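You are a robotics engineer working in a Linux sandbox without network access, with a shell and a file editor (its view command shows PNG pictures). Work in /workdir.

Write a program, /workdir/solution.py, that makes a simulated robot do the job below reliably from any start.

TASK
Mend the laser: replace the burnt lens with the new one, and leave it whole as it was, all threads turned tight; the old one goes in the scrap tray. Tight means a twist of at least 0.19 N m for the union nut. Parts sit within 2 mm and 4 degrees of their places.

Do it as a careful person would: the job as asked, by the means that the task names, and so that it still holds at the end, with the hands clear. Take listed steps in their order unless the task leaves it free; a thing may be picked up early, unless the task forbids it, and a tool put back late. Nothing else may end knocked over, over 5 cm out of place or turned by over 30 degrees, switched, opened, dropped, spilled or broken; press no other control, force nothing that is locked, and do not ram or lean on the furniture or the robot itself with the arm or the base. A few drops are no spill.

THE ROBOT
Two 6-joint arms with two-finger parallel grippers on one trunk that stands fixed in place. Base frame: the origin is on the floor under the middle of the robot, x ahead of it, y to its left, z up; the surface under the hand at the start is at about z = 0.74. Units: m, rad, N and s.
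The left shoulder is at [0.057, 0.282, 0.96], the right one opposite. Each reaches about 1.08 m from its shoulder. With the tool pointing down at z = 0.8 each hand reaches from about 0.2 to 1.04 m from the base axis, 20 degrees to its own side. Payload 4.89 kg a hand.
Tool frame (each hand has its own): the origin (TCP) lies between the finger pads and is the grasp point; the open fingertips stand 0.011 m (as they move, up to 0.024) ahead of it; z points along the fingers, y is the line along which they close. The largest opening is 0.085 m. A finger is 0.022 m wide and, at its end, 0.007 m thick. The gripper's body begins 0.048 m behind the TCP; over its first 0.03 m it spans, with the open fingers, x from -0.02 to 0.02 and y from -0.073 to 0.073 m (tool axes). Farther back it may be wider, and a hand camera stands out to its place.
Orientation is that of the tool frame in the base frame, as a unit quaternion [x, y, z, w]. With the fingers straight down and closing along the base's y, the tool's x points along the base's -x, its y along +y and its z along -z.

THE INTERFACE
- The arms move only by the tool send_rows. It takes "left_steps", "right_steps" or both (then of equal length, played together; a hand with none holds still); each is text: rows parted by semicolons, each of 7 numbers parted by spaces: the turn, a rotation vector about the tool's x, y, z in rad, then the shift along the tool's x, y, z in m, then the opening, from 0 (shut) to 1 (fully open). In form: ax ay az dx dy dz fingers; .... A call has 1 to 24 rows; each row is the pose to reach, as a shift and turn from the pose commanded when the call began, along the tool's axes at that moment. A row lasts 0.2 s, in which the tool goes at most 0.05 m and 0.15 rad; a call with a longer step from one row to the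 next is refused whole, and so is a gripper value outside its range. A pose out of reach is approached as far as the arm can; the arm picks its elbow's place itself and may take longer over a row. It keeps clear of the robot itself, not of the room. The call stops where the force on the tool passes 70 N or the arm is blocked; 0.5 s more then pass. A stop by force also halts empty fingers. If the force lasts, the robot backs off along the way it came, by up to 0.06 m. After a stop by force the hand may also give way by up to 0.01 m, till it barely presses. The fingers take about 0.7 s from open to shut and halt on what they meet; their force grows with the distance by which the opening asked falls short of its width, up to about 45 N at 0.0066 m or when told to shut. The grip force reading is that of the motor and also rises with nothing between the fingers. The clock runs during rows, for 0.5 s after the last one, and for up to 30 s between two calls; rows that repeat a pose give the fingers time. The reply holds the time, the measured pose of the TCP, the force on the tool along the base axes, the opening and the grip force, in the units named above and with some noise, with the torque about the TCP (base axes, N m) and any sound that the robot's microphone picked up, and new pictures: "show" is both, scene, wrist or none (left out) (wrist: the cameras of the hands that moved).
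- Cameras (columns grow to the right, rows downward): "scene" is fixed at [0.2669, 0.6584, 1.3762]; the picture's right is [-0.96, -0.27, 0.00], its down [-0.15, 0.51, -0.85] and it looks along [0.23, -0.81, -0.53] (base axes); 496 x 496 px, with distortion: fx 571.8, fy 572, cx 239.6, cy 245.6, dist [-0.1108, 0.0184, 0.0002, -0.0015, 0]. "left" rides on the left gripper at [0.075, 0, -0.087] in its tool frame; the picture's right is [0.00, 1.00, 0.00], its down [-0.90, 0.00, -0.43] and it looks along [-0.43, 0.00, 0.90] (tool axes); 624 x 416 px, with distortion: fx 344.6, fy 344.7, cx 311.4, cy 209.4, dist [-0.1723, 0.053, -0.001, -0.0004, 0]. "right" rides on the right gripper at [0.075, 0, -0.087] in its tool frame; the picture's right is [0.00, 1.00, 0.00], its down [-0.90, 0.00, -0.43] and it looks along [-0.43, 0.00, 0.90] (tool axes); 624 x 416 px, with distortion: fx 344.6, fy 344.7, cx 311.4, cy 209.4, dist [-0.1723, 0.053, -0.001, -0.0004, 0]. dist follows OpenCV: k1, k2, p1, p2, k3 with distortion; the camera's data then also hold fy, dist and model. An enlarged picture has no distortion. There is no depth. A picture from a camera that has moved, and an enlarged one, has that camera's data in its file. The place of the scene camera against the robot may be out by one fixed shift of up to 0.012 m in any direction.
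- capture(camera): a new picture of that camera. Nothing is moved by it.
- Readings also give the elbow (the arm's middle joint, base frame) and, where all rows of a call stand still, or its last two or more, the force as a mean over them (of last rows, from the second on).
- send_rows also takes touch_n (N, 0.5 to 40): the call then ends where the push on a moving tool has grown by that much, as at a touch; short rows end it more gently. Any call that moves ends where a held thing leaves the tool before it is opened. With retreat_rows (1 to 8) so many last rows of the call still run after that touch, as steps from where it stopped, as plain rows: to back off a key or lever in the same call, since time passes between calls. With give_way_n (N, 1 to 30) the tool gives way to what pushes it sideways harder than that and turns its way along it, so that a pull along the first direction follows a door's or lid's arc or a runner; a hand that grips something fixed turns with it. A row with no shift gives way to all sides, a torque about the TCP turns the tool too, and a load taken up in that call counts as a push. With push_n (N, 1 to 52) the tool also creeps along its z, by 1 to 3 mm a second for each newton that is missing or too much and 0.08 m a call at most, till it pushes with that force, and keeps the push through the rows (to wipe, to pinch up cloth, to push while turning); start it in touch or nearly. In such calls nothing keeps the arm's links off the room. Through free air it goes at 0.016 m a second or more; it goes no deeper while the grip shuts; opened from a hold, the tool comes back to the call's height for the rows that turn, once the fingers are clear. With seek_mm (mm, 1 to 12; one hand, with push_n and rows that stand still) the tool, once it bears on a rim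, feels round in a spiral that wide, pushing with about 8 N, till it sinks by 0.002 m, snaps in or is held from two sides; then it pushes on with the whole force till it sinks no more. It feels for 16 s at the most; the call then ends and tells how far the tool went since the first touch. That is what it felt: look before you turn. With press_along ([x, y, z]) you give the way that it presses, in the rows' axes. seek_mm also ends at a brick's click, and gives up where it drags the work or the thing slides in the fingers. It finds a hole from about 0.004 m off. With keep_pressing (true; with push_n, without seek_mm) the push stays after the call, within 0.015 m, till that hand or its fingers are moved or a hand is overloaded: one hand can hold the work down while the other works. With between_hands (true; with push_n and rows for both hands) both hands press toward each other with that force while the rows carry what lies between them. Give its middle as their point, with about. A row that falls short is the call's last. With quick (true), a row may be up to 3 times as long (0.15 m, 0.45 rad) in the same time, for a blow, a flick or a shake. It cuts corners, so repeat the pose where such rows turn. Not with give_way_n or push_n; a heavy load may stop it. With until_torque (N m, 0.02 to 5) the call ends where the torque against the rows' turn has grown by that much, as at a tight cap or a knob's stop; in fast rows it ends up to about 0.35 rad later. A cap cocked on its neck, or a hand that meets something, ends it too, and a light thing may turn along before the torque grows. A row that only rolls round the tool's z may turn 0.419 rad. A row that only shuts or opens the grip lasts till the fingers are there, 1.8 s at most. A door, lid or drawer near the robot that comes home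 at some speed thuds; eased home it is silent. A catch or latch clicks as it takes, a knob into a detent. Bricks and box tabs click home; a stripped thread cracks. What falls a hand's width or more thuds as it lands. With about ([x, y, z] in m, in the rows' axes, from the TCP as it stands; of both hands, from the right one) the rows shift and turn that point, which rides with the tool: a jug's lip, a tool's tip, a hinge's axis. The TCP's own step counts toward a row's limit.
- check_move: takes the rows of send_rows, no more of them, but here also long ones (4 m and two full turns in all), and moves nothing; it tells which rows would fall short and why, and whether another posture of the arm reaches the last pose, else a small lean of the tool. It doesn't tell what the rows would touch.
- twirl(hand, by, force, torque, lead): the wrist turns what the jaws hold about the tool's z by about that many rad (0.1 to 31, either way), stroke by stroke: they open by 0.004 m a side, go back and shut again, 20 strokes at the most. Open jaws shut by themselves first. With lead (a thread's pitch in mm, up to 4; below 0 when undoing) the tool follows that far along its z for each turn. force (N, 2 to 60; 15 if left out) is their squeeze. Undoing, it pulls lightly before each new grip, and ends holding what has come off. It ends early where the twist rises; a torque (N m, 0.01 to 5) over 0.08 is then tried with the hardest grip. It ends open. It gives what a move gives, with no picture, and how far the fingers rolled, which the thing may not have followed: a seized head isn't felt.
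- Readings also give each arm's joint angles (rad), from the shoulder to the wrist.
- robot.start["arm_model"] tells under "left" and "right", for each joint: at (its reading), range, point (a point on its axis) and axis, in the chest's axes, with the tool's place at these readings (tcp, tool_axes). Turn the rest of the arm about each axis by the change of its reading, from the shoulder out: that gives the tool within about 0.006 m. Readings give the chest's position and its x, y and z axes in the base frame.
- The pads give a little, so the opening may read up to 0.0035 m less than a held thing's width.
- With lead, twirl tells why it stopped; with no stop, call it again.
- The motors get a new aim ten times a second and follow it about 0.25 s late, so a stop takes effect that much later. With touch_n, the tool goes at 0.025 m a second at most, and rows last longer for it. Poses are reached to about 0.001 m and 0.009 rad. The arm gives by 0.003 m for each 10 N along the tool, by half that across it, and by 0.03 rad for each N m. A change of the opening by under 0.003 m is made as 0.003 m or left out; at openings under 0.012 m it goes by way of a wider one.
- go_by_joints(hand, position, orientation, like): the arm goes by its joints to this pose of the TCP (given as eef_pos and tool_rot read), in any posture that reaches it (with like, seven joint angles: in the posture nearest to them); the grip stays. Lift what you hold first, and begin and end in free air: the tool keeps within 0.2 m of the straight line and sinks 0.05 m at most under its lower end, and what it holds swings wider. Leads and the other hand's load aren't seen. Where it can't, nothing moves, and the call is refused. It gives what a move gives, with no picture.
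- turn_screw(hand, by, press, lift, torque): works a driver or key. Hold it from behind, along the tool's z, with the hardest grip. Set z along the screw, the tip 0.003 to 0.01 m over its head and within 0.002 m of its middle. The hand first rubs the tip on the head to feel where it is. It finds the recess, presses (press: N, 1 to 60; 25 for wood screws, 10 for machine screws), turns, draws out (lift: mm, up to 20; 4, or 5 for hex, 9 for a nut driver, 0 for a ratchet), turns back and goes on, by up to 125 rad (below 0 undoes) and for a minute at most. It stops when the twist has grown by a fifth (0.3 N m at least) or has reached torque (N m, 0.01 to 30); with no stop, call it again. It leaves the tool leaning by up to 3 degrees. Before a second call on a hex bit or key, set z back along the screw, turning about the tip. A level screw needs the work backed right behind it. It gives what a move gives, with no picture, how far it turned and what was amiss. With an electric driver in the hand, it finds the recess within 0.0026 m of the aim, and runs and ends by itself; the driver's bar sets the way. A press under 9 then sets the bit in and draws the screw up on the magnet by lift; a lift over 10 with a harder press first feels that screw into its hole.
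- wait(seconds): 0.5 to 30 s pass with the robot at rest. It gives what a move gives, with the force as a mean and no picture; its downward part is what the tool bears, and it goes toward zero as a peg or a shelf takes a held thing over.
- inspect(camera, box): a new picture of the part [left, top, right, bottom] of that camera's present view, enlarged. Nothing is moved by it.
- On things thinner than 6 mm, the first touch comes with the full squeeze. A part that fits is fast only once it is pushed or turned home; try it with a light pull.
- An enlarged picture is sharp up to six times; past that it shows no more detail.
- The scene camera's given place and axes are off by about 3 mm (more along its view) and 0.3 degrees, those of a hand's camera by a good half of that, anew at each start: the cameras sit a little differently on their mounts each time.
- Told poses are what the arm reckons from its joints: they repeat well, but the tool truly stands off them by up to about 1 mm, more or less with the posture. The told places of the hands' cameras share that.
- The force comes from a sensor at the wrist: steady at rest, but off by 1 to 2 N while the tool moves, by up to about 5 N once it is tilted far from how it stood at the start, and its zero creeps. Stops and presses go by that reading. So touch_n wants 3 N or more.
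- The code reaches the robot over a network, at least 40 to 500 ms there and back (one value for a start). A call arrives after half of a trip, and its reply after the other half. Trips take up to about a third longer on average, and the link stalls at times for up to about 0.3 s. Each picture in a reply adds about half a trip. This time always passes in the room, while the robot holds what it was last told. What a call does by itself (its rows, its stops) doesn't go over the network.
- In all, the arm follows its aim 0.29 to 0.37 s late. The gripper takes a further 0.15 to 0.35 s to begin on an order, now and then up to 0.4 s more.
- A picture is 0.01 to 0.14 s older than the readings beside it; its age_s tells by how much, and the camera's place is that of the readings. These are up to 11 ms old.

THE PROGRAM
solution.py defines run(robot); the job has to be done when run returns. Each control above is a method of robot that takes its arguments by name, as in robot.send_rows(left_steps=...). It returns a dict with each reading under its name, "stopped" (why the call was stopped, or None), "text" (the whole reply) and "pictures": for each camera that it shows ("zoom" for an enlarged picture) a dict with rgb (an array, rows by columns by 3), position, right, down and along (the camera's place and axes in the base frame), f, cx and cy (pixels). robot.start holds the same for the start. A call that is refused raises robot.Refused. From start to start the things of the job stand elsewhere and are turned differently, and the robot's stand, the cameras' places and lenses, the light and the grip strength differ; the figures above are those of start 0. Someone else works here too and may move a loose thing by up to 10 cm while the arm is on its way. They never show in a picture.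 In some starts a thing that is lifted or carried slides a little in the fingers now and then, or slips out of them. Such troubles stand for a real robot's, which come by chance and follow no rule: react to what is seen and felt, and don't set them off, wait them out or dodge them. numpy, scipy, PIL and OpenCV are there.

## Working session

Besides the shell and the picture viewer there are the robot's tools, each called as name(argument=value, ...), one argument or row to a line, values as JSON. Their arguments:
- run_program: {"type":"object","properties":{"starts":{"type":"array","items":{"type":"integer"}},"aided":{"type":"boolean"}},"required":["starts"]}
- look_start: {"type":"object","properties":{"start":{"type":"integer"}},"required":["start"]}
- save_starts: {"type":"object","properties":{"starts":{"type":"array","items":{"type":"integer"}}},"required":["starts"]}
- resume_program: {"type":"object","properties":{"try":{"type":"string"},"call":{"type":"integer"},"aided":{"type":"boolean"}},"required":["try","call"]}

Start 0 reads:
clock: 0.0
left_eef_pos: [0.4879, 0.276, 1.1192]
left_tool_rot: [0.0, 1.0, 0.0, 0.0]
left_ft_force: [0.0, 0.0, 0.0]
left_wrist_torque: [0.0, 0.0, 0.0]
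left_width: 0.0851
left_grasp_force: 0.1
left_joint angles: [0.023, -0.143, 0.0, 1.763, 1.62, 1.571, 0.023]
left_elbow: [0.0, 0.4139, 1.3811]
right_eef_pos: [0.5284, -0.1858, 1.0981]
right_tool_rot: [0.0, 1.0, 0.0, -0.001]
right_ft_force: [0.0, 0.0, 0.0]
right_wrist_torque: [0.0, 0.0, 0.0]
right_width: 0.0851
right_grasp_force: 0.0
right_joint angles: [0.204, 0.04, 0.0, 1.644, 1.684, 1.569, 0.204]
right_elbow: [0.0749, -0.4099, 1.385]
chest position: [0.0001, -0.0001, 0.96]
chest axes: [[1.0, 0.0, 0.0], [0.0, 1.0, 0.0], [0.0, 0.0, 1.0]]
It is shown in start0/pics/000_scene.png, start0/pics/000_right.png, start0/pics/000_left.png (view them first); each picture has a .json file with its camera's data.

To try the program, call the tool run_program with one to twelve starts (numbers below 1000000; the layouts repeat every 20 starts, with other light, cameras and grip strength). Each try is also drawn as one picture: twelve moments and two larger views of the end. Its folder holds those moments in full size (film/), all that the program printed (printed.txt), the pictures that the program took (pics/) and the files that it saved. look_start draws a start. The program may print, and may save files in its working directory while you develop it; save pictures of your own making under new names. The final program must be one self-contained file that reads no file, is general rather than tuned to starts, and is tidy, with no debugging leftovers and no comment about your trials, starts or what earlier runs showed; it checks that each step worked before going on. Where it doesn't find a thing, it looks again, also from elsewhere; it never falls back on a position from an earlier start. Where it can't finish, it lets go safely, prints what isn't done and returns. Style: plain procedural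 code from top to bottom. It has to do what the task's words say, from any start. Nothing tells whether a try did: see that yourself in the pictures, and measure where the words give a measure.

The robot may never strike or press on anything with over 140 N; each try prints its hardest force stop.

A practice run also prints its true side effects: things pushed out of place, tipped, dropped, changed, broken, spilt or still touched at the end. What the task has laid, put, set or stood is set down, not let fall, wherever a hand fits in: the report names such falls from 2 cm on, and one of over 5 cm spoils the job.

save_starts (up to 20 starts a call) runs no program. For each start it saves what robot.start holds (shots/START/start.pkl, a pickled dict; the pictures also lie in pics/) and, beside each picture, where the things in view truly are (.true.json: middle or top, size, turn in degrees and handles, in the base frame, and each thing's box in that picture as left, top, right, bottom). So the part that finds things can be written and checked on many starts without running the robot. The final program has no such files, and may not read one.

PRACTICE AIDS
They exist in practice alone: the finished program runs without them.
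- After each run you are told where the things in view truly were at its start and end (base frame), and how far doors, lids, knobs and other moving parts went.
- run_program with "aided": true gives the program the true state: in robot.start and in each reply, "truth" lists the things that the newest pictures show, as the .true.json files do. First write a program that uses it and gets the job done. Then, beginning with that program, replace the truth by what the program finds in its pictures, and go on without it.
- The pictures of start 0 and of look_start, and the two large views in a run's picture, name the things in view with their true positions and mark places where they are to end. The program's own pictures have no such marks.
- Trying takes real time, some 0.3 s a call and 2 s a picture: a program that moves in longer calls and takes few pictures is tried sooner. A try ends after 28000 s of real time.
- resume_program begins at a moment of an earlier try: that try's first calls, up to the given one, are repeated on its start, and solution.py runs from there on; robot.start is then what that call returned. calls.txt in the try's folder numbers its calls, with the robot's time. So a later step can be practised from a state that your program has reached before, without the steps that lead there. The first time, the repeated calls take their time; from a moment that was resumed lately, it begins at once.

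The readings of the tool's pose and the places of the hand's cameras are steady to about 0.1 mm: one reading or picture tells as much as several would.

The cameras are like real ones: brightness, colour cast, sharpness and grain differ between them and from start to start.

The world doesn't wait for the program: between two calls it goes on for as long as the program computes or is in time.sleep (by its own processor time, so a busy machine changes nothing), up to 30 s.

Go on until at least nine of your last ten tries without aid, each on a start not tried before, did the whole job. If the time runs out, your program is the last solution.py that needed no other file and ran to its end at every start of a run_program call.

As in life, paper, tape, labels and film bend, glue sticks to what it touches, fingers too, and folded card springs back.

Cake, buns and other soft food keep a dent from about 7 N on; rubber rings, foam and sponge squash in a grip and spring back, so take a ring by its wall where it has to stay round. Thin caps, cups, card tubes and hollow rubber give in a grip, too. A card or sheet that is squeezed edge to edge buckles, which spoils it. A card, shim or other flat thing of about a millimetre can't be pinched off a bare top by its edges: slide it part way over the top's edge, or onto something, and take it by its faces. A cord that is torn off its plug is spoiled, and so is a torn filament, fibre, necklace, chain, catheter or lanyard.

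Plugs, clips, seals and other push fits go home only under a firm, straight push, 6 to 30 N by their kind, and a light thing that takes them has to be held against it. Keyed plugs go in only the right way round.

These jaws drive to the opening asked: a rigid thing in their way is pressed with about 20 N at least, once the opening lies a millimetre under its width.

```bash
cd /workdir; ls -laR . | head -50; cat start0/pics/*.json; nproc; python3 -c "import cv2, scipy, numpy; print(cv2.__version__, scipy.__version__, numpy.__version__)"
```

```text
.:
total 16
drwxr-xr-x  4 agent agent 4096 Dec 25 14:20 .
drwxr-xr-x 22 root  root  4096 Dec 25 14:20 ..
drwxr-xr-x  2 agent agent 4096 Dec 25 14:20 pics
drwxr-xr-x  3 agent agent 4096 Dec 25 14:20 start0

./pics:
total 8
drwxr-xr-x 2 agent agent 4096 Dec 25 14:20 .
drwxr-xr-x 4 agent agent 4096 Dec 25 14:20 ..

./start0:
total 12
drwxr-xr-x 3 agent agent 4096 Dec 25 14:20 .
drwxr-xr-x 4 agent agent 4096 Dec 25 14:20 ..
drwxr-xr-x 2 agent agent 4096 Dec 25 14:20 pics

./start0/pics:
total 1004
drwxr-xr-x 2 agent agent   4096 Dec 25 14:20 .
drwxr-xr-x 3 agent agent   4096 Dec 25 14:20 ..
-rw-r--r-- 1 agent agent    274 Jan  1  1970 000_left.json
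-rw-r--r-- 1 agent agent 382295 Jan  1  1970 000_left.png
-rw-r--r-- 1 agent agent    268 Jan  1  1970 000_right.json
-rw-r--r-- 1 agent agent 306017 Jan  1  1970 000_right.png
-rw-r--r-- 1 agent agent    278 Jan  1  1970 000_scene.json
-rw-r--r-- 1 agent agent 314816 Jan  1  1970 000_scene.png
{"position": [0.4133, 0.2757, 1.2063], "right": [-0.0002, 1.0, -0.0009], "down": [0.9028, 0.0005, 0.4302], "along": [0.4302, -0.0007, -0.9028], "f": 344.6, "cx": 311.4, "cy": 209.4, "fy": 344.7, "dist": [-0.1723, 0.053, -0.001, -0.0004, 0], "model": "radial", "age_s": 0.05}{"position": [0.4537, -0.1859, 1.185], "right": [-0.0003, 1.0, -0.0001], "down": [0.903, 0.0004, 0.4297], "along": [0.4297, 0.0, -0.903], "f": 344.6, "cx": 311.4, "cy": 209.4, "fy": 344.7, "dist": [-0.1723, 0.053, -0.001, -0.0004, 0], "model": "radial", "age_s": 0.05}{"position": [0.2669, 0.6584, 1.3762], "right": [-0.9622, -0.2724, 0.0], "down": [-0.1454, 0.5134, -0.8457], "along": [0.2304, -0.8138, -0.5336], "f": 571.8, "cx": 239.6, "cy": 245.6, "fy": 572.0, "dist": [-0.1108, 0.0184, 0.0002, -0.0015, 0], "model": "radial", "age_s": 0.047}2
4.12.0 1.16.1 2.3.5
```

View /workdir/start0/pics/000_scene.png

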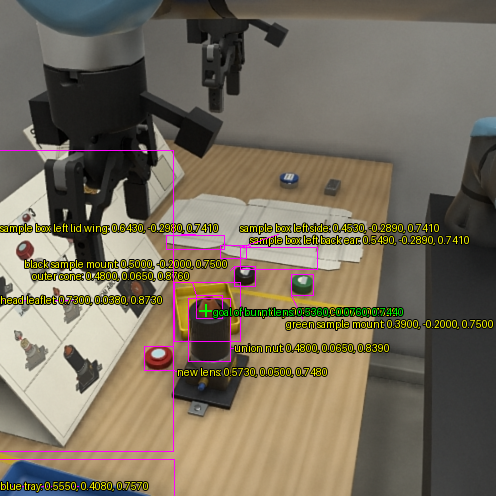

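View /workdir/start0/pics/000_right.png

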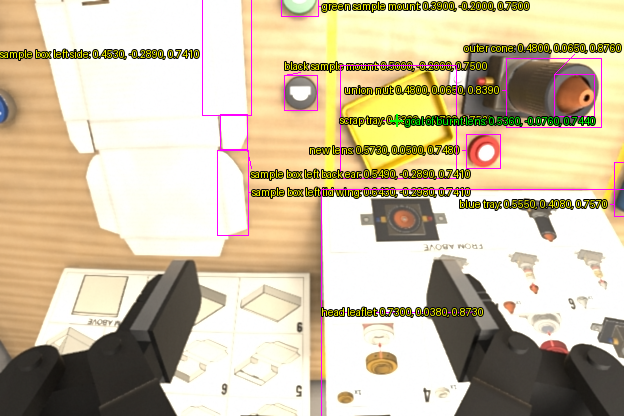

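View /workdir/start0/pics/000_left.png

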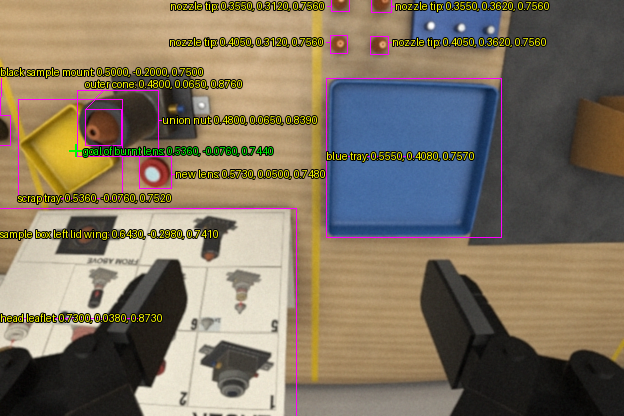

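save_starts(
  starts=[0,1,2,3,4,5,6,7,8,9,10,11,12,13,14,15,16,17,18,19],
)

```text
shots/0: start.pkl, pics/000_scene.true.json, pics/000_right.true.json, pics/000_left.true.json
shots/1: start.pkl, pics/000_scene.true.json, pics/000_right.true.json, pics/000_left.true.json
shots/2: start.pkl, pics/000_scene.true.json, pics/000_right.true.json, pics/000_left.true.json
shots/3: start.pkl, pics/000_scene.true.json, pics/000_right.true.json, pics/000_left.true.json
shots/4: start.pkl, pics/000_scene.true.json, pics/000_right.true.json, pics/000_left.true.json
shots/5: start.pkl, pics/000_scene.true.json, pics/000_right.true.json, pics/000_left.true.json
shots/6: start.pkl, pics/000_scene.true.json, pics/000_right.true.json, pics/000_left.true.json
shots/7: start.pkl, pics/000_scene.true.json, pics/000_right.true.json, pics/000_left.true.json
shots/8: start.pkl, pics/000_scene.true.json, pics/000_right.true.json, pics/000_left.true.json
shots/9: start.pkl, pics/000_scene.true.json, pics/000_right.true.json, pics/000_left.true.json
shots/10: start.pkl, pics/000_scene.true.json, pics/000_right.true.json, pics/000_left.true.json
shots/11: start.pkl, pics/000_scene.true.json, pics/000_right.true.json, pics/000_left.true.json
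shots/12: start.pkl, pics/000_scene.true.json, pics/000_right.true.json, pics/000_left.true.json
shots/13: start.pkl, pics/000_scene.true.json, pics/000_right.true.json, pics/000_left.true.json
shots/14: start.pkl, pics/000_scene.true.json, pics/000_right.true.json, pics/000_left.true.json
shots/15: start.pkl, pics/000_scene.true.json, pics/000_right.true.json, pics/000_left.true.json
shots/16: start.pkl, pics/000_scene.true.json, pics/000_right.true.json, pics/000_left.true.json
shots/17: start.pkl, pics/000_scene.true.json, pics/000_right.true.json, pics/000_left.true.json
shots/18: start.pkl, pics/000_scene.true.json, pics/000_right.true.json, pics/000_left.true.json
shots/19: start.pkl, pics/000_scene.true.json, pics/000_right.true.json, pics/000_left.true.json
```

```bash
cd /workdir; ls -R shots/0; cat shots/0/pics/000_scene.true.json; echo; python3 -c "
import pickle
s=pickle.load(open('shots/0/start.pkl','rb'))
for k,v in s.items():
    if k=='pictures':
        for c,p in v.items(): print(c,{a:(b if a!='rgb' else b.shape) for a,b in p.items()})
    else: print(k,':',v)
"
```

```text
shots/0:
pics
start.pkl

shots/0/pics:
000_left.json
000_left.png
000_left.true.json
000_right.json
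000_right.png
000_right.true.json
000_scene.json
000_scene.png
000_scene.true.json
{"time_s": 0.0, "things": [{"name": "new lens", "centre": [0.573, 0.05, 0.748], "size": [0.044, 0.044, 0.016], "yaw": 166.0, "tilt": 0, "foot_top_z": [0.74, 0.756], "box": [144, 346, 173, 370]}, {"name": "outer cone", "centre": [0.48, 0.065, 0.876], "size": [0.044, 0.044, 0.034], "yaw": -90.0, "tilt": 0, "foot_top_z": [0.859, 0.893], "box": [196, 295, 222, 318]}, {"name": "union nut", "centre": [0.48, 0.065, 0.839], "size": [0.058, 0.058, 0.071], "yaw": -90.0, "tilt": 0, "foot_top_z": [0.804, 0.875], "box": [188, 298, 230, 361]}, {"name": "scrap tray", "top": [0.536, -0.076, 0.744], "size": [0.112, 0.092], "yaw": 117.0}, {"name": "black sample mount", "centre": [0.5, -0.2, 0.75], "size": [0.04, 0.04, 0.02], "yaw": -90.0, "tilt": 0, "foot_top_z": [0.74, 0.76], "box": [234, 266, 255, 286]}, {"name": "scrap tray", "centre": [0.536, -0.076, 0.752], "size": [0.12, 0.1, 0.025], "yaw": -63.0, "tilt": 0, "foot_top_z": [0.74, 0.765], "box": [174, 282, 240, 341]}, {"name": "sample box left back ear", "centre": [0.549, -0.289, 0.741], "handles": [[0.565, -0.297, 0.741]], "moves": "turns", "axis": [0.0, -1.0, 0.0], "pivot": [0.527, -0.288, 0.741], "now": 0.0, "shut_open": [90.0, 0.0], "box": [220, 245, 246, 258]}, {"name": "green sample mount", "centre": [0.39, -0.2, 0.75], "size": [0.04, 0.04, 0.02], "yaw": -90.0, "tilt": 0, "foot_top_z": [0.74, 0.76], "box": [291, 274, 313, 295]}, {"name": "nozzle tip", "centre": [0.405, 0.312, 0.756], "size": [0.02, 0.02, 0.032], "yaw": 90.0, "tilt": 0, "foot_top_z": [0.74, 0.772]}, {"name": "sample box left side", "centre": [0.453, -0.289, 0.741], "moves": "turns", "axis": [1.0, 0.0, 0.0], "pivot": [0.453, -0.308, 0.741], "now": 0.0, "shut_open": [90.0, 0.0], "box":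 [240, 247, 317, 269]}, {"name": "nozzle tip", "centre": [0.405, 0.362, 0.756], "size": [0.02, 0.02, 0.032], "yaw": 90.0, "tilt": 0, "foot_top_z": [0.74, 0.772]}, {"name": "nozzle tip", "centre": [0.355, 0.312, 0.756], "size": [0.02, 0.02, 0.032], "yaw": 90.0, "tilt": 0, "foot_top_z": [0.74, 0.772]}, {"name": "sample box left lid wing", "centre": [0.643, -0.298, 0.741], "handles": [[0.652, -0.29, 0.741]], "moves": "turns", "axis": [1.0, 0.0, 0.0], "pivot": [0.641, -0.313, 0.741], "now": 0.0, "shut_open": [90.0, 0.0], "box": [166, 235, 224, 249]}, {"name": "nozzle tip", "centre": [0.355, 0.362, 0.756], "size": [0.02, 0.02, 0.032], "yaw": 90.0, "tilt": 0, "foot_top_z": [0.74, 0.772]}, {"name": "blue tray", "centre": [0.555, 0.408, 0.757], "size": [0.216, 0.216, 0.035], "yaw": -90.0, "tilt": 0, "foot_top_z": [0.74, 0.775], "box": [-18, 459, 174, 511]}, {"name": "head leaflet", "centre": [0.73, 0.038, 0.873], "size": [0.42, 0.193, 0.265], "yaw": -89.0, "tilt": 0, "foot_top_z": [0.74, 1.005], "box": [-25, 150, 173, 451]}]}
stopped : None
text : clock: 0.0
left_eef_pos: [0.4879, 0.276, 1.1192]
left_tool_rot: [0.0, 1.0, 0.0, 0.0]
left_ft_force: [0.0, 0.0, 0.0]
left_wrist_torque: [0.0, 0.0, 0.0]
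left_width: 0.0851
left_grasp_force: 0.1
left_joint angles: [0.023, -0.143, 0.0, 1.763, 1.62, 1.571, 0.023]
left_elbow: [0.0, 0.4139, 1.3811]
right_eef_pos: [0.5284, -0.1858, 1.0981]
right_tool_rot: [0.0, 1.0, 0.0, -0.001]
right_ft_force: [0.0, 0.0, 0.0]
right_wrist_torque: [0.0, 0.0, 0.0]
right_width: 0.0851
right_grasp_force: 0.0
right_joint angles: [0.204, 0.04, 0.0, 1.644, 1.684, 1.569, 0.204]
right_elbow: [0.0749, -0.4099, 1.385]
chest position: [0.0001, -0.0001, 0.96]
chest axes: [[1.0, 0.0, 0.0], [0.0, 1.0, 0.0], [0.0, 0.0, 1.0]]
clock : 0.0
left_eef_pos : [0.4879, 0.276, 1.1192]
left_tool_rot : [0.0, 1.0, 0.0, 0.0]
left_ft_force : [0.0, 0.0, 0.0]
left_wrist_torque : [0.0, 0.0, 0.0]
left_width : 0.0851
left_grasp_force : 0.1
left_joint angles : [0.023, -0.143, 0.0, 1.763, 1.62, 1.571, 0.023]
left_elbow : [0.0, 0.4139, 1.3811]
right_eef_pos : [0.5284, -0.1858, 1.0981]
right_tool_rot : [0.0, 1.0, 0.0, -0.001]
right_ft_force : [0.0, 0.0, 0.0]
right_wrist_torque : [0.0, 0.0, 0.0]
right_width : 0.0851
right_grasp_force : 0.0
right_joint angles : [0.204, 0.04, 0.0, 1.644, 1.684, 1.569, 0.204]
right_elbow : [0.0749, -0.4099, 1.385]
chest position : [0.0001, -0.0001, 0.96]
chest axes : [[1.0, 0.0, 0.0], [0.0, 1.0, 0.0], [0.0, 0.0, 1.0]]
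scene {'position': array([0.2669, 0.6584, 1.3762]), 'right': array([-0.9622, -0.2724,  0.    ]), 'down': array([-0.1454,  0.5134, -0.8457]), 'along': array([ 0.2304, -0.8138, -0.5336]), 'f': 571.8, 'cx': 239.6, 'cy': 245.6, 'fy': 572.0, 'dist': array([-0.1108,  0.0184,  0.0002, -0.0015,  0.    ]), 'model': 'radial', 'age_s': 0.047, 'rgb': (496, 496, 3)}
right {'position': array([ 0.4537, -0.1859,  1.185 ]), 'right': array([-3.e-04,  1.e+00, -1.e-04]), 'down': array([9.030e-01, 4.000e-04, 4.297e-01]), 'along': array([ 0.4297,  0.    , -0.903 ]), 'f': 344.6, 'cx': 311.4, 'cy': 209.4, 'fy': 344.7, 'dist': array([-0.1723,  0.053 , -0.001 , -0.0004,  0.    ]), 'model': 'radial', 'age_s': 0.05, 'rgb': (416, 624, 3)}
left {'position': array([0.4133, 0.2757, 1.2063]), 'right': array([-2.e-04,  1.e+00, -9.e-04]), 'down': array([9.028e-01, 5.000e-04, 4.302e-01]), 'along': array([ 4.302e-01, -7.000e-04, -9.028e-01]), 'f': 344.6, 'cx': 311.4, 'cy': 209.4, 'fy': 344.7, 'dist': array([-0.1723,  0.053 , -0.001 , -0.0004,  0.    ]), 'model': 'radial', 'age_s': 0.05, 'rgb': (416, 624, 3)}
arm_model : {'left': {'at': [0.02321, -0.14242, 0.0, 1.76278, 1.61984, 1.57045, 0.02321], 'range': [[-2.96706, 2.96706], [-1.65806, 1.95477], [0.0, 0.0], [0.03491, 2.86234], [-1.15192, 4.76475], [-2.96706, 2.96706], [-3.05433, 3.05433]], 'point': [[0.06, 0.42, 0.0], [0.0568, 0.282, 0.0], [0.0568, 0.282, 0.0], [-0.0005, 0.4144, 0.4207], [0.3909, 0.4053, 0.4013], [0.388, 0.2784, 0.4013], [0.4879, 0.276, 0.3013]], 'axis': [[0.0, 0.0, -1.0], [0.0232, 0.9997, 0.0], [0.0, 0.0, 0.0], [0.0232, 0.9997, 0.0], [-0.0232, -0.9997, 0.0], [0.9997, -0.0232, -0.0004], [0.0004, 0.0004, 1.0]], 'slides': [False, False, False, False, False, False, False], 'tcp': [0.4879, 0.276, 0.1592], 'tool_axes': [[-1.0, -0.0001, 0.0004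], [-0.0001, 1.0, -0.0004], [-0.0004, -0.0004, -1.0]]}, 'right': {'at': [0.20403, 0.03962, 0.0, 1.64462, 1.68337, 1.56975, 0.20385], 'range': [[-2.96706, 2.96706], [-1.65806, 1.95477], [0.0, 0.0], [0.03491, 2.86234], [-1.15192, 4.76475], [-2.96706, 2.96706], [-3.05433, 3.05433]], 'point': [[0.06, -0.42, 0.0], [0.032, -0.2849, 0.0], [0.032, -0.2849, 0.0], [0.0751, -0.4097, 0.4247], [0.4565, -0.3308, 0.3803], [0.4307, -0.2065, 0.3803], [0.5286, -0.1861, 0.2802]], 'axis': [[0.0, 0.0, 1.0], [-0.2026, 0.9793, 0.0], [0.0, 0.0, 0.0], [-0.2026, 0.9793, 0.0], [0.2026, -0.9793, 0.0], [-0.9793, -0.2026, 0.0009], [-0.0011, 0.0008, -1.0]], 'slides': [False, False, False, False, False, False, False], 'tcp': [0.5284, -0.186, 0.1381], 'tool_axes': [[-1.0, -0.0002, 0.0011], [-0.0002, 1.0, 0.0008], [-0.0011, 0.0008, -1.0]]}}
```

```bash
cd /workdir; python3 -c "
import json,glob
for i in range(20):
    d={}
    for c in ['scene','left','right']:
        t=json.load(open(f'shots/{i}/pics/000_{c}.true.json'))
        if isinstance(t,dict): t=t.get('things',t)
        for o in t: d[o['name']]=o
    if i==0: print(d.keys())
    print(i,[(k,{a:b for a,b in v.items() if a not in('name','box')}) for k,v in d.items() if any(w in k for w in ['lens','nut','scrap','cone','head'])])
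" 2>&1 | head -60
```

```text
dict_keys(['new lens', 'outer cone', 'union nut', 'scrap tray', 'black sample mount', 'sample box left back ear', 'green sample mount', 'nozzle tip', 'sample box left side', 'sample box left lid wing', 'blue tray', 'head leaflet'])
0 [('new lens', {'centre': [0.573, 0.05, 0.748], 'size': [0.044, 0.044, 0.016], 'yaw': 166.0, 'tilt': 0, 'foot_top_z': [0.74, 0.756]}), ('outer cone', {'centre': [0.48, 0.065, 0.876], 'size': [0.044, 0.044, 0.034], 'yaw': -90.0, 'tilt': 0, 'foot_top_z': [0.859, 0.893]}), ('union nut', {'centre': [0.48, 0.065, 0.839], 'size': [0.058, 0.058, 0.071], 'yaw': -90.0, 'tilt': 0, 'foot_top_z': [0.804, 0.875]}), ('scrap tray', {'centre': [0.536, -0.076, 0.752], 'size': [0.12, 0.1, 0.025], 'yaw': -63.0, 'tilt': 0, 'foot_top_z': [0.74, 0.765]}), ('head leaflet', {'centre': [0.73, 0.038, 0.873], 'size': [0.42, 0.193, 0.265], 'yaw': -89.0, 'tilt': 0, 'foot_top_z': [0.74, 1.005]})]
1 [('new lens', {'centre': [0.489, 0.155, 0.748], 'size': [0.044, 0.044, 0.016], 'yaw': 68.0, 'tilt': 0, 'foot_top_z': [0.74, 0.756]}), ('outer cone', {'centre': [0.53, 0.015, 0.876], 'size': [0.044, 0.044, 0.034], 'yaw': -90.0, 'tilt': 0, 'foot_top_z': [0.859, 0.893]}), ('union nut', {'centre': [0.53, 0.015, 0.839], 'size': [0.058, 0.058, 0.071], 'yaw': -90.0, 'tilt': 0, 'foot_top_z': [0.804, 0.875]}), ('scrap tray', {'centre': [0.599, -0.12, 0.752], 'size': [0.12, 0.1, 0.025], 'yaw': -76.0, 'tilt': 0, 'foot_top_z': [0.74, 0.765]})]
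2 [('new lens', {'centre': [0.418, 0.096, 0.748], 'size': [0.044, 0.044, 0.016], 'yaw': -71.0, 'tilt': 0, 'foot_top_z': [0.74, 0.756]}), ('outer cone', {'centre': [0.43, -0.035, 0.876], 'size': [0.044, 0.044, 0.034], 'yaw': -90.0, 'tilt': 0, 'foot_top_z': [0.859, 0.893]}), ('union nut', {'centre': [0.43, -0.035, 0.839], 'size': [0.058, 0.058, 0.071], 'yaw': -90.0, 'tilt': 0, 'foot_top_z': [0.804, 0.875]}), ('scrap tray', {'centre': [0.5, -0.183, 0.752], 'size': [0.12, 0.1, 0.025], 'yaw': -115.0, 'tilt': 0, 'foot_top_z': [0.74, 0.765]}), ('head leaflet', {'centre': [0.723, -0.049, 0.873], 'size': [0.42, 0.193, 0.265], 'yaw': -96.0, 'tilt': 0, 'foot_top_z': [0.74, 1.005]})]
3 [('new lens', {'centre': [0.638, 0.118, 0.748], 'size': [0.044, 0.044, 0.016], 'yaw': 112.0, 'tilt': 0, 'foot_top_z': [0.74, 0.756]}), ('outer cone', {'centre': [0.53, 0.065, 0.876], 'size': [0.044, 0.044, 0.034], 'yaw': -90.0, 'tilt': 0, 'foot_top_z': [0.859, 0.893]}), ('union nut', {'centre': [0.53, 0.065, 0.839], 'size': [0.058, 0.058, 0.071], 'yaw': -90.0, 'tilt': 0, 'foot_top_z': [0.804, 0.875]}), ('scrap tray', {'centre': [0.637, -0.054, 0.752], 'size': [0.12, 0.1, 0.025], 'yaw': -73.0, 'tilt': 0, 'foot_top_z': [0.74, 0.765]}), ('head leaflet', {'centre': [0.844, 0.093, 0.873], 'size': [0.42, 0.193, 0.265], 'yaw': -94.0, 'tilt': 0, 'foot_top_z': [0.74, 1.005]})]
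4 [('new lens', {'centre': [0.414, 0.016, 0.748], 'size': [0.044, 0.044, 0.016], 'yaw': 164.0, 'tilt': 0, 'foot_top_z': [0.74, 0.756]}), ('outer cone', {'centre': [0.48, -0.085, 0.876], 'size': [0.044, 0.044, 0.034], 'yaw': -90.0, 'tilt': 0, 'foot_top_z': [0.859, 0.893]}), ('union nut', {'centre': [0.48, -0.085, 0.839], 'size': [0.058, 0.058, 0.071], 'yaw': -90.0, 'tilt': 0, 'foot_top_z': [0.804, 0.875]}), ('scrap tray', {'centre': [0.612, -0.166, 0.752], 'size': [0.12, 0.1, 0.025], 'yaw': -118.0, 'tilt': 0, 'foot_top_z': [0.74, 0.765]})]
5 [('new lens', {'centre': [0.342, -0.055, 0.748], 'size': [0.044, 0.044, 0.016], 'yaw': -134.0, 'tilt': 0, 'foot_top_z': [0.74, 0.756]}), ('outer cone', {'centre': [0.43, 0.065, 0.876], 'size': [0.044, 0.044, 0.034], 'yaw': -90.0, 'tilt': 0, 'foot_top_z': [0.859, 0.893]}), ('union nut', {'centre': [0.43, 0.065, 0.839], 'size': [0.058, 0.058, 0.071], 'yaw': -90.0, 'tilt': 0, 'foot_top_z': [0.804, 0.875]}), ('scrap tray', {'centre': [0.502, -0.073, 0.752], 'size': [0.12, 0.1, 0.025], 'yaw': -99.0, 'tilt': 0, 'foot_top_z': [0.74, 0.765]}), ('head leaflet', {'centre': [0.704, 0.057, 0.873], 'size': [0.42, 0.193, 0.265], 'yaw': -98.0, 'tilt': 0, 'foot_top_z': [0.74, 1.005]})]
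6 [('new lens', {'centre': [0.639, 0.133, 0.748], 'size': [0.044, 0.044, 0.016], 'yaw': -102.0, 'tilt': 0, 'foot_top_z': [0.74, 0.756]}), ('outer cone', {'centre': [0.53, 0.065, 0.876], 'size': [0.044, 0.044, 0.034], 'yaw': -90.0, 'tilt': 0, 'foot_top_z': [0.859, 0.893]}), ('union nut', {'centre': [0.53, 0.065, 0.839], 'size': [0.058, 0.058, 0.071], 'yaw': -90.0, 'tilt': 0, 'foot_top_z': [0.804, 0.875]}), ('scrap tray', {'centre': [0.51, -0.074, 0.752], 'size': [0.12, 0.1, 0.025], 'yaw': -100.0, 'tilt': 0, 'foot_top_z': [0.74, 0.765]})]
7 [('new lens', {'centre': [0.809, -0.054, 0.748], 'size': [0.044, 0.044, 0.016], 'yaw': 102.0, 'tilt': 0, 'foot_top_z': [0.74, 0.756]}), ('outer cone', {'centre': [0.78, 0.065, 0.876], 'size': [0.044, 0.044, 0.034], 'yaw': -90.0, 'tilt': 0, 'foot_top_z': [0.859, 0.893]}), ('union nut', {'centre': [0.78, 0.065, 0.839], 'size': [0.058, 0.058, 0.071], 'yaw': -90.0, 'tilt': 0, 'foot_top_z': [0.804, 0.875]}), ('scrap tray', {'top': [0.906, -0.086, 0.744], 'size': [0.112, 0.092], 'yaw': 91.0})]
8 [('new lens', {'centre': [0.464, 0.175, 0.748], 'size': [0.044, 0.044, 0.016], 'yaw': 11.0, 'tilt': 0, 'foot_top_z': [0.74, 0.756]}), ('outer cone', {'centre': [0.43, 0.015, 0.876], 'size': [0.044, 0.044, 0.034], 'yaw': -90.0, 'tilt': 0, 'foot_top_z': [0.859, 0.893]}), ('union nut', {'centre': [0.43, 0.015, 0.839], 'size': [0.058, 0.058, 0.071], 'yaw': -90.0, 'tilt': 0, 'foot_top_z': [0.804, 0.875]}), ('scrap tray', {'centre': [0.534, -0.134, 0.752], 'size': [0.12, 0.1, 0.025], 'yaw': -115.0, 'tilt': 0, 'foot_top_z': [0.74, 0.765]}), ('head leaflet', {'centre': [0.75, 0.024, 0.873], 'size': [0.42, 0.193, 0.265], 'yaw': -95.0, 'tilt': 0, 'foot_top_z': [0.74, 1.005]})]
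9 [('new lens', {'centre': [0.354, 0.062, 0.748], 'size': [0.044, 0.044, 0.016], 'yaw': -9.0, 'tilt': 0, 'foot_top_z': [0.74, 0.756]}), ('outer cone', {'centre': [0.48, 0.065, 0.876], 'size': [0.044, 0.044, 0.034], 'yaw': -90.0, 'tilt': 0, 'foot_top_z': [0.859, 0.893]}), ('union nut', {'centre': [0.48, 0.065, 0.839], 'size': [0.058, 0.058, 0.071], 'yaw': -90.0, 'tilt': 0, 'foot_top_z': [0.804, 0.875]}), ('scrap tray', {'centre': [0.553, -0.07, 0.752], 'size': [0.12, 0.1, 0.025], 'yaw': -107.0, 'tilt': 0, 'foot_top_z': [0.74, 0.765]}), ('head leaflet', {'centre': [0.8, 0.082, 0.873], 'size': [0.42, 0.193, 0.265], 'yaw': -85.0, 'tilt': 0, 'foot_top_z': [0.74, 1.005]})]
10 [('new lens', {'centre': [0.597, 0.034, 0.748], 'size': [0.044, 0.044, 0.016], 'yaw': 78.0, 'tilt': 0, 'foot_top_z': [0.74, 0.756]}), ('outer cone', {'centre': [0.53, -0.085, 0.876], 'size': [0.044, 0.044, 0.034], 'yaw': -90.0, 'tilt': 0, 'foot_top_z': [0.859, 0.893]}), ('union nut', {'centre': [0.53, -0.085, 0.839], 'size': [0.058, 0.058, 0.071], 'yaw': -90.0, 'tilt': 0, 'foot_top_z': [0.804, 0.875]}), ('scrap tray', {'top': [0.639, -0.128, 0.744], 'size': [0.112, 0.092], 'yaw': 81.0})]
11 [('new lens', {'centre': [0.62, 0.089, 0.748], 'size': [0.044, 0.044, 0.016], 'yaw': 39.0, 'tilt': 0, 'foot_top_z': [0.74, 0.756]}), ('outer cone', {'centre': [0.53, 0.065, 0.876], 'size': [0.044, 0.044, 0.034], 'yaw': -90.0, 'tilt': 0, 'foot_top_z': [0.859, 0.893]}), ('union nut', {'centre': [0.53, 0.065, 0.839], 'size': [0.058, 0.058, 0.071], 'yaw': -90.0, 'tilt': 0, 'foot_top_z': [0.804, 0.875]}), ('scrap tray', {'centre': [0.651, -0.093, 0.752], 'size': [0.12, 0.1, 0.025], 'yaw': -80.0, 'tilt': 0, 'foot_top_z': [0.74, 0.765]})]
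12 [('new lens', {'centre': [0.335, 0.006, 0.748], 'size': [0.044, 0.044, 0.016], 'yaw': 103.0, 'tilt': 0, 'foot_top_z': [0.74, 0.756]}), ('outer cone', {'centre': [0.43, -0.035, 0.876], 'size': [0.044, 0.044, 0.034], 'yaw': -90.0, 'tilt': 0, 'foot_top_z': [0.859, 0.893]}), ('union nut', {'centre': [0.43, -0.035, 0.839], 'size': [0.058, 0.058, 0.071], 'yaw': -90.0, 'tilt': 0, 'foot_top_z': [0.804, 0.875]}), ('scrap tray', {'top': [0.556, -0.12, 0.744], 'size': [0.112, 0.092], 'yaw': 87.0}), ('head leaflet', {'centre': [0.764, -0.017, 0.873], 'size': [0.42, 0.193, 0.265], 'yaw': -81.0, 'tilt': 0, 'foot_top_z': [0.74, 1.005]})]
13 [('new lens', {'centre': [0.359, 0.138, 0.748], 'size': [0.044, 0.044, 0.016], 'yaw': -152.0, 'tilt': 0, 'foot_top_z': [0.74, 0.756]}), ('outer cone', {'centre': [0.48, 0.065, 0.876], 'size': [0.044, 0.044, 0.034], 'yaw': -90.0, 'tilt': 0, 'foot_top_z': [0.859, 0.893]}), ('union nut', {'centre': [0.48, 0.065, 0.839], 'size': [0.058, 0.058, 0.071], 'yaw': -90.0, 'tilt': 0, 'foot_top_z': [0.804, 0.875]}), ('scrap tray', {'centre': [0.593, -0.086, 0.752], 'size': [0.12, 0.1, 0.025], 'yaw': -111.0, 'tilt': 0, 'foot_top_z': [0.74, 0.765]}), ('head leaflet', {'centre': [0.808, 0.087, 0.873], 'size': [0.42, 0.193, 0.265], 'yaw': -88.0, 'tilt': 0, 'foot_top_z': [0.74, 1.005]})]
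14 [('new lens', {'centre': [0.467, 0.149, 0.748], 'size': [0.044, 0.044, 0.016], 'yaw': 4.0, 'tilt': 0, 'foot_top_z': [0.74, 0.756]}), ('outer cone', {'centre': [0.43, 0.015, 0.876], 'size': [0.044, 0.044, 0.034], 'yaw': -90.0, 'tilt': 0, 'foot_top_z': [0.859, 0.893]}), ('union nut', {'centre': [0.43, 0.015, 0.839], 'size': [0.058, 0.058, 0.071], 'yaw': -90.0, 'tilt': 0, 'foot_top_z': [0.804, 0.875]}), ('scrap tray', {'centre': [0.507, -0.143, 0.752], 'size': [0.12, 0.1, 0.025], 'yaw': -95.0, 'tilt': 0, 'foot_top_z': [0.74, 0.765]}), ('head leaflet', {'centre': [0.756, 0.024, 0.873], 'size': [0.42, 0.193, 0.265], 'yaw': -93.0, 'tilt': 0, 'foot_top_z': [0.74, 1.005]})]
15 [('new lens', {'centre': [0.355, 0.017, 0.748], 'size': [0.044, 0.044, 0.016], 'yaw': 11.0, 'tilt': 0, 'foot_top_z': [0.74, 0.756]}), ('inner cone', {'centre': [0.43, -0.035, 0.867], 'size': [0.044, 0.044, 0.036], 'yaw': -90.0, 'tilt': 0, 'foot_top_z': [0.849, 0.885]}), ('outer cone', {'centre': [0.43, -0.035, 0.876], 'size': [0.044, 0.044, 0.034], 'yaw': -90.0, 'tilt': 0, 'foot_top_z': [0.859, 0.893]}), ('union nut', {'centre': [0.43, -0.035, 0.839], 'size': [0.058, 0.058, 0.071], 'yaw': -90.0, 'tilt': 0, 'foot_top_z': [0.804, 0.875]}), ('scrap tray', {'top': [0.49, -0.166, 0.744], 'size': [0.112, 0.092], 'yaw': 102.0}), ('head leaflet', {'centre': [0.675, -0.048, 0.873], 'size': [0.42, 0.193, 0.265], 'yaw': -89.0, 'tilt': 0, 'foot_top_z': [0.74, 1.005]})]
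16 [('new lens', {'centre': [0.471, 0.146, 0.748], 'size': [0.044, 0.044, 0.016], 'yaw': -126.0, 'tilt': 0, 'foot_top_z': [0.74, 0.756]}), ('outer cone', {'centre': [0.48, 0.015, 0.876], 'size': [0.044, 0.044, 0.034], 'yaw': -90.0, 'tilt': 0, 'foot_top_z': [0.859, 0.893]}), ('union nut', {'centre': [0.48, 0.015, 0.839], 'size': [0.058, 0.058, 0.071], 'yaw': -90.0, 'tilt': 0, 'foot_top_z': [0.804, 0.875]}), ('scrap tray', {'centre': [0.462, -0.139, 0.752], 'size': [0.12, 0.1, 0.025], 'yaw': -101.0, 'tilt': 0, 'foot_top_z': [0.74, 0.765]})]
17 [('new lens', {'centre': [0.269, 0.061, 0.748], 'size': [0.044, 0.044, 0.016], 'yaw': -67.0, 'tilt': 0, 'foot_top_z': [0.74, 0.756]}), ('outer cone', {'centre': [0.43, 0.015, 0.876], 'size': [0.044, 0.044, 0.034], 'yaw': -90.0, 'tilt': 0, 'foot_top_z': [0.859, 0.893]}), ('union nut', {'centre': [0.43, 0.015, 0.839], 'size': [0.058, 0.058, 0.071], 'yaw': -90.0, 'tilt': 0, 'foot_top_z': [0.804, 0.875]}), ('scrap tray', {'centre': [0.461, -0.138, 0.752], 'size': [0.12, 0.1, 0.025], 'yaw': -104.0, 'tilt': 0, 'foot_top_z': [0.74, 0.765]}), ('head leaflet', {'centre': [0.699, 0.013, 0.873], 'size': [0.42, 0.193, 0.265], 'yaw': -89.0, 'tilt': 0, 'foot_top_z': [0.74, 1.005]})]
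18 [('new lens', {'centre': [0.411, 0.024, 0.748], 'size': [0.044, 0.044, 0.016], 'yaw': -101.0, 'tilt': 0, 'foot_top_z': [0.74, 0.756]}), ('outer cone', {'centre': [0.48, -0.085, 0.876], 'size': [0.044, 0.044, 0.034], 'yaw': -90.0, 'tilt': 0, 'foot_top_z': [0.859, 0.893]}), ('union nut', {'centre': [0.48, -0.085, 0.839], 'size': [0.058, 0.058, 0.071], 'yaw': -90.0, 'tilt': 0, 'foot_top_z': [0.804, 0.875]}), ('scrap tray', {'centre': [0.602, -0.209, 0.752], 'size': [0.12, 0.1, 0.025], 'yaw': -87.0, 'tilt': 0, 'foot_top_z': [0.74, 0.765]})]
19 [('new lens', {'centre': [0.389, 0.074, 0.748], 'size': [0.044, 0.044, 0.016], 'yaw': 103.0, 'tilt': 0, 'foot_top_z': [0.74, 0.756]}), ('outer cone', {'centre': [0.48, 0.065, 0.876], 'size': [0.044, 0.044, 0.034], 'yaw': -90.0, 'tilt': 0, 'foot_top_z': [0.859, 0.893]}), ('union nut', {'centre': [0.48, 0.065, 0.839], 'size': [0.058, 0.058, 0.071], 'yaw': -90.0, 'tilt': 0, 'foot_top_z': [0.804, 0.875]}), ('scrap tray', {'centre': [0.549, -0.075, 0.752], 'size': [0.12, 0.1, 0.025], 'yaw': -115.0, 'tilt': 0, 'foot_top_z': [0.74, 0.765]}), ('head leaflet', {'centre': [0.758, 0.046, 0.873], 'size': [0.42, 0.193, 0.265], 'yaw': -86.0, 'tilt': 0, 'foot_top_z': [0.74, 1.005]})]
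```

```bash
cd /workdir; mkdir -p v; python3 -c "
from PIL import Image
for c,(w,h) in [('scene',(496,496)),('left',(624,416)),('right',(624,416))]:
  for part in range(2):
    n=4 if c=='scene' else 3
    rows=3 if c=='scene' else 4
    im=Image.new('RGB',(w*n,h*rows))
    for j in range(10):
        i=part*10+j
        a=Image.open(f'shots/{i}/pics/000_{c}.png')
        im.paste(a,((j%n)*w,(j//n)*h))
    im.save(f'v/m_{c}{part}.png')
"
```

```text
(no output)
```

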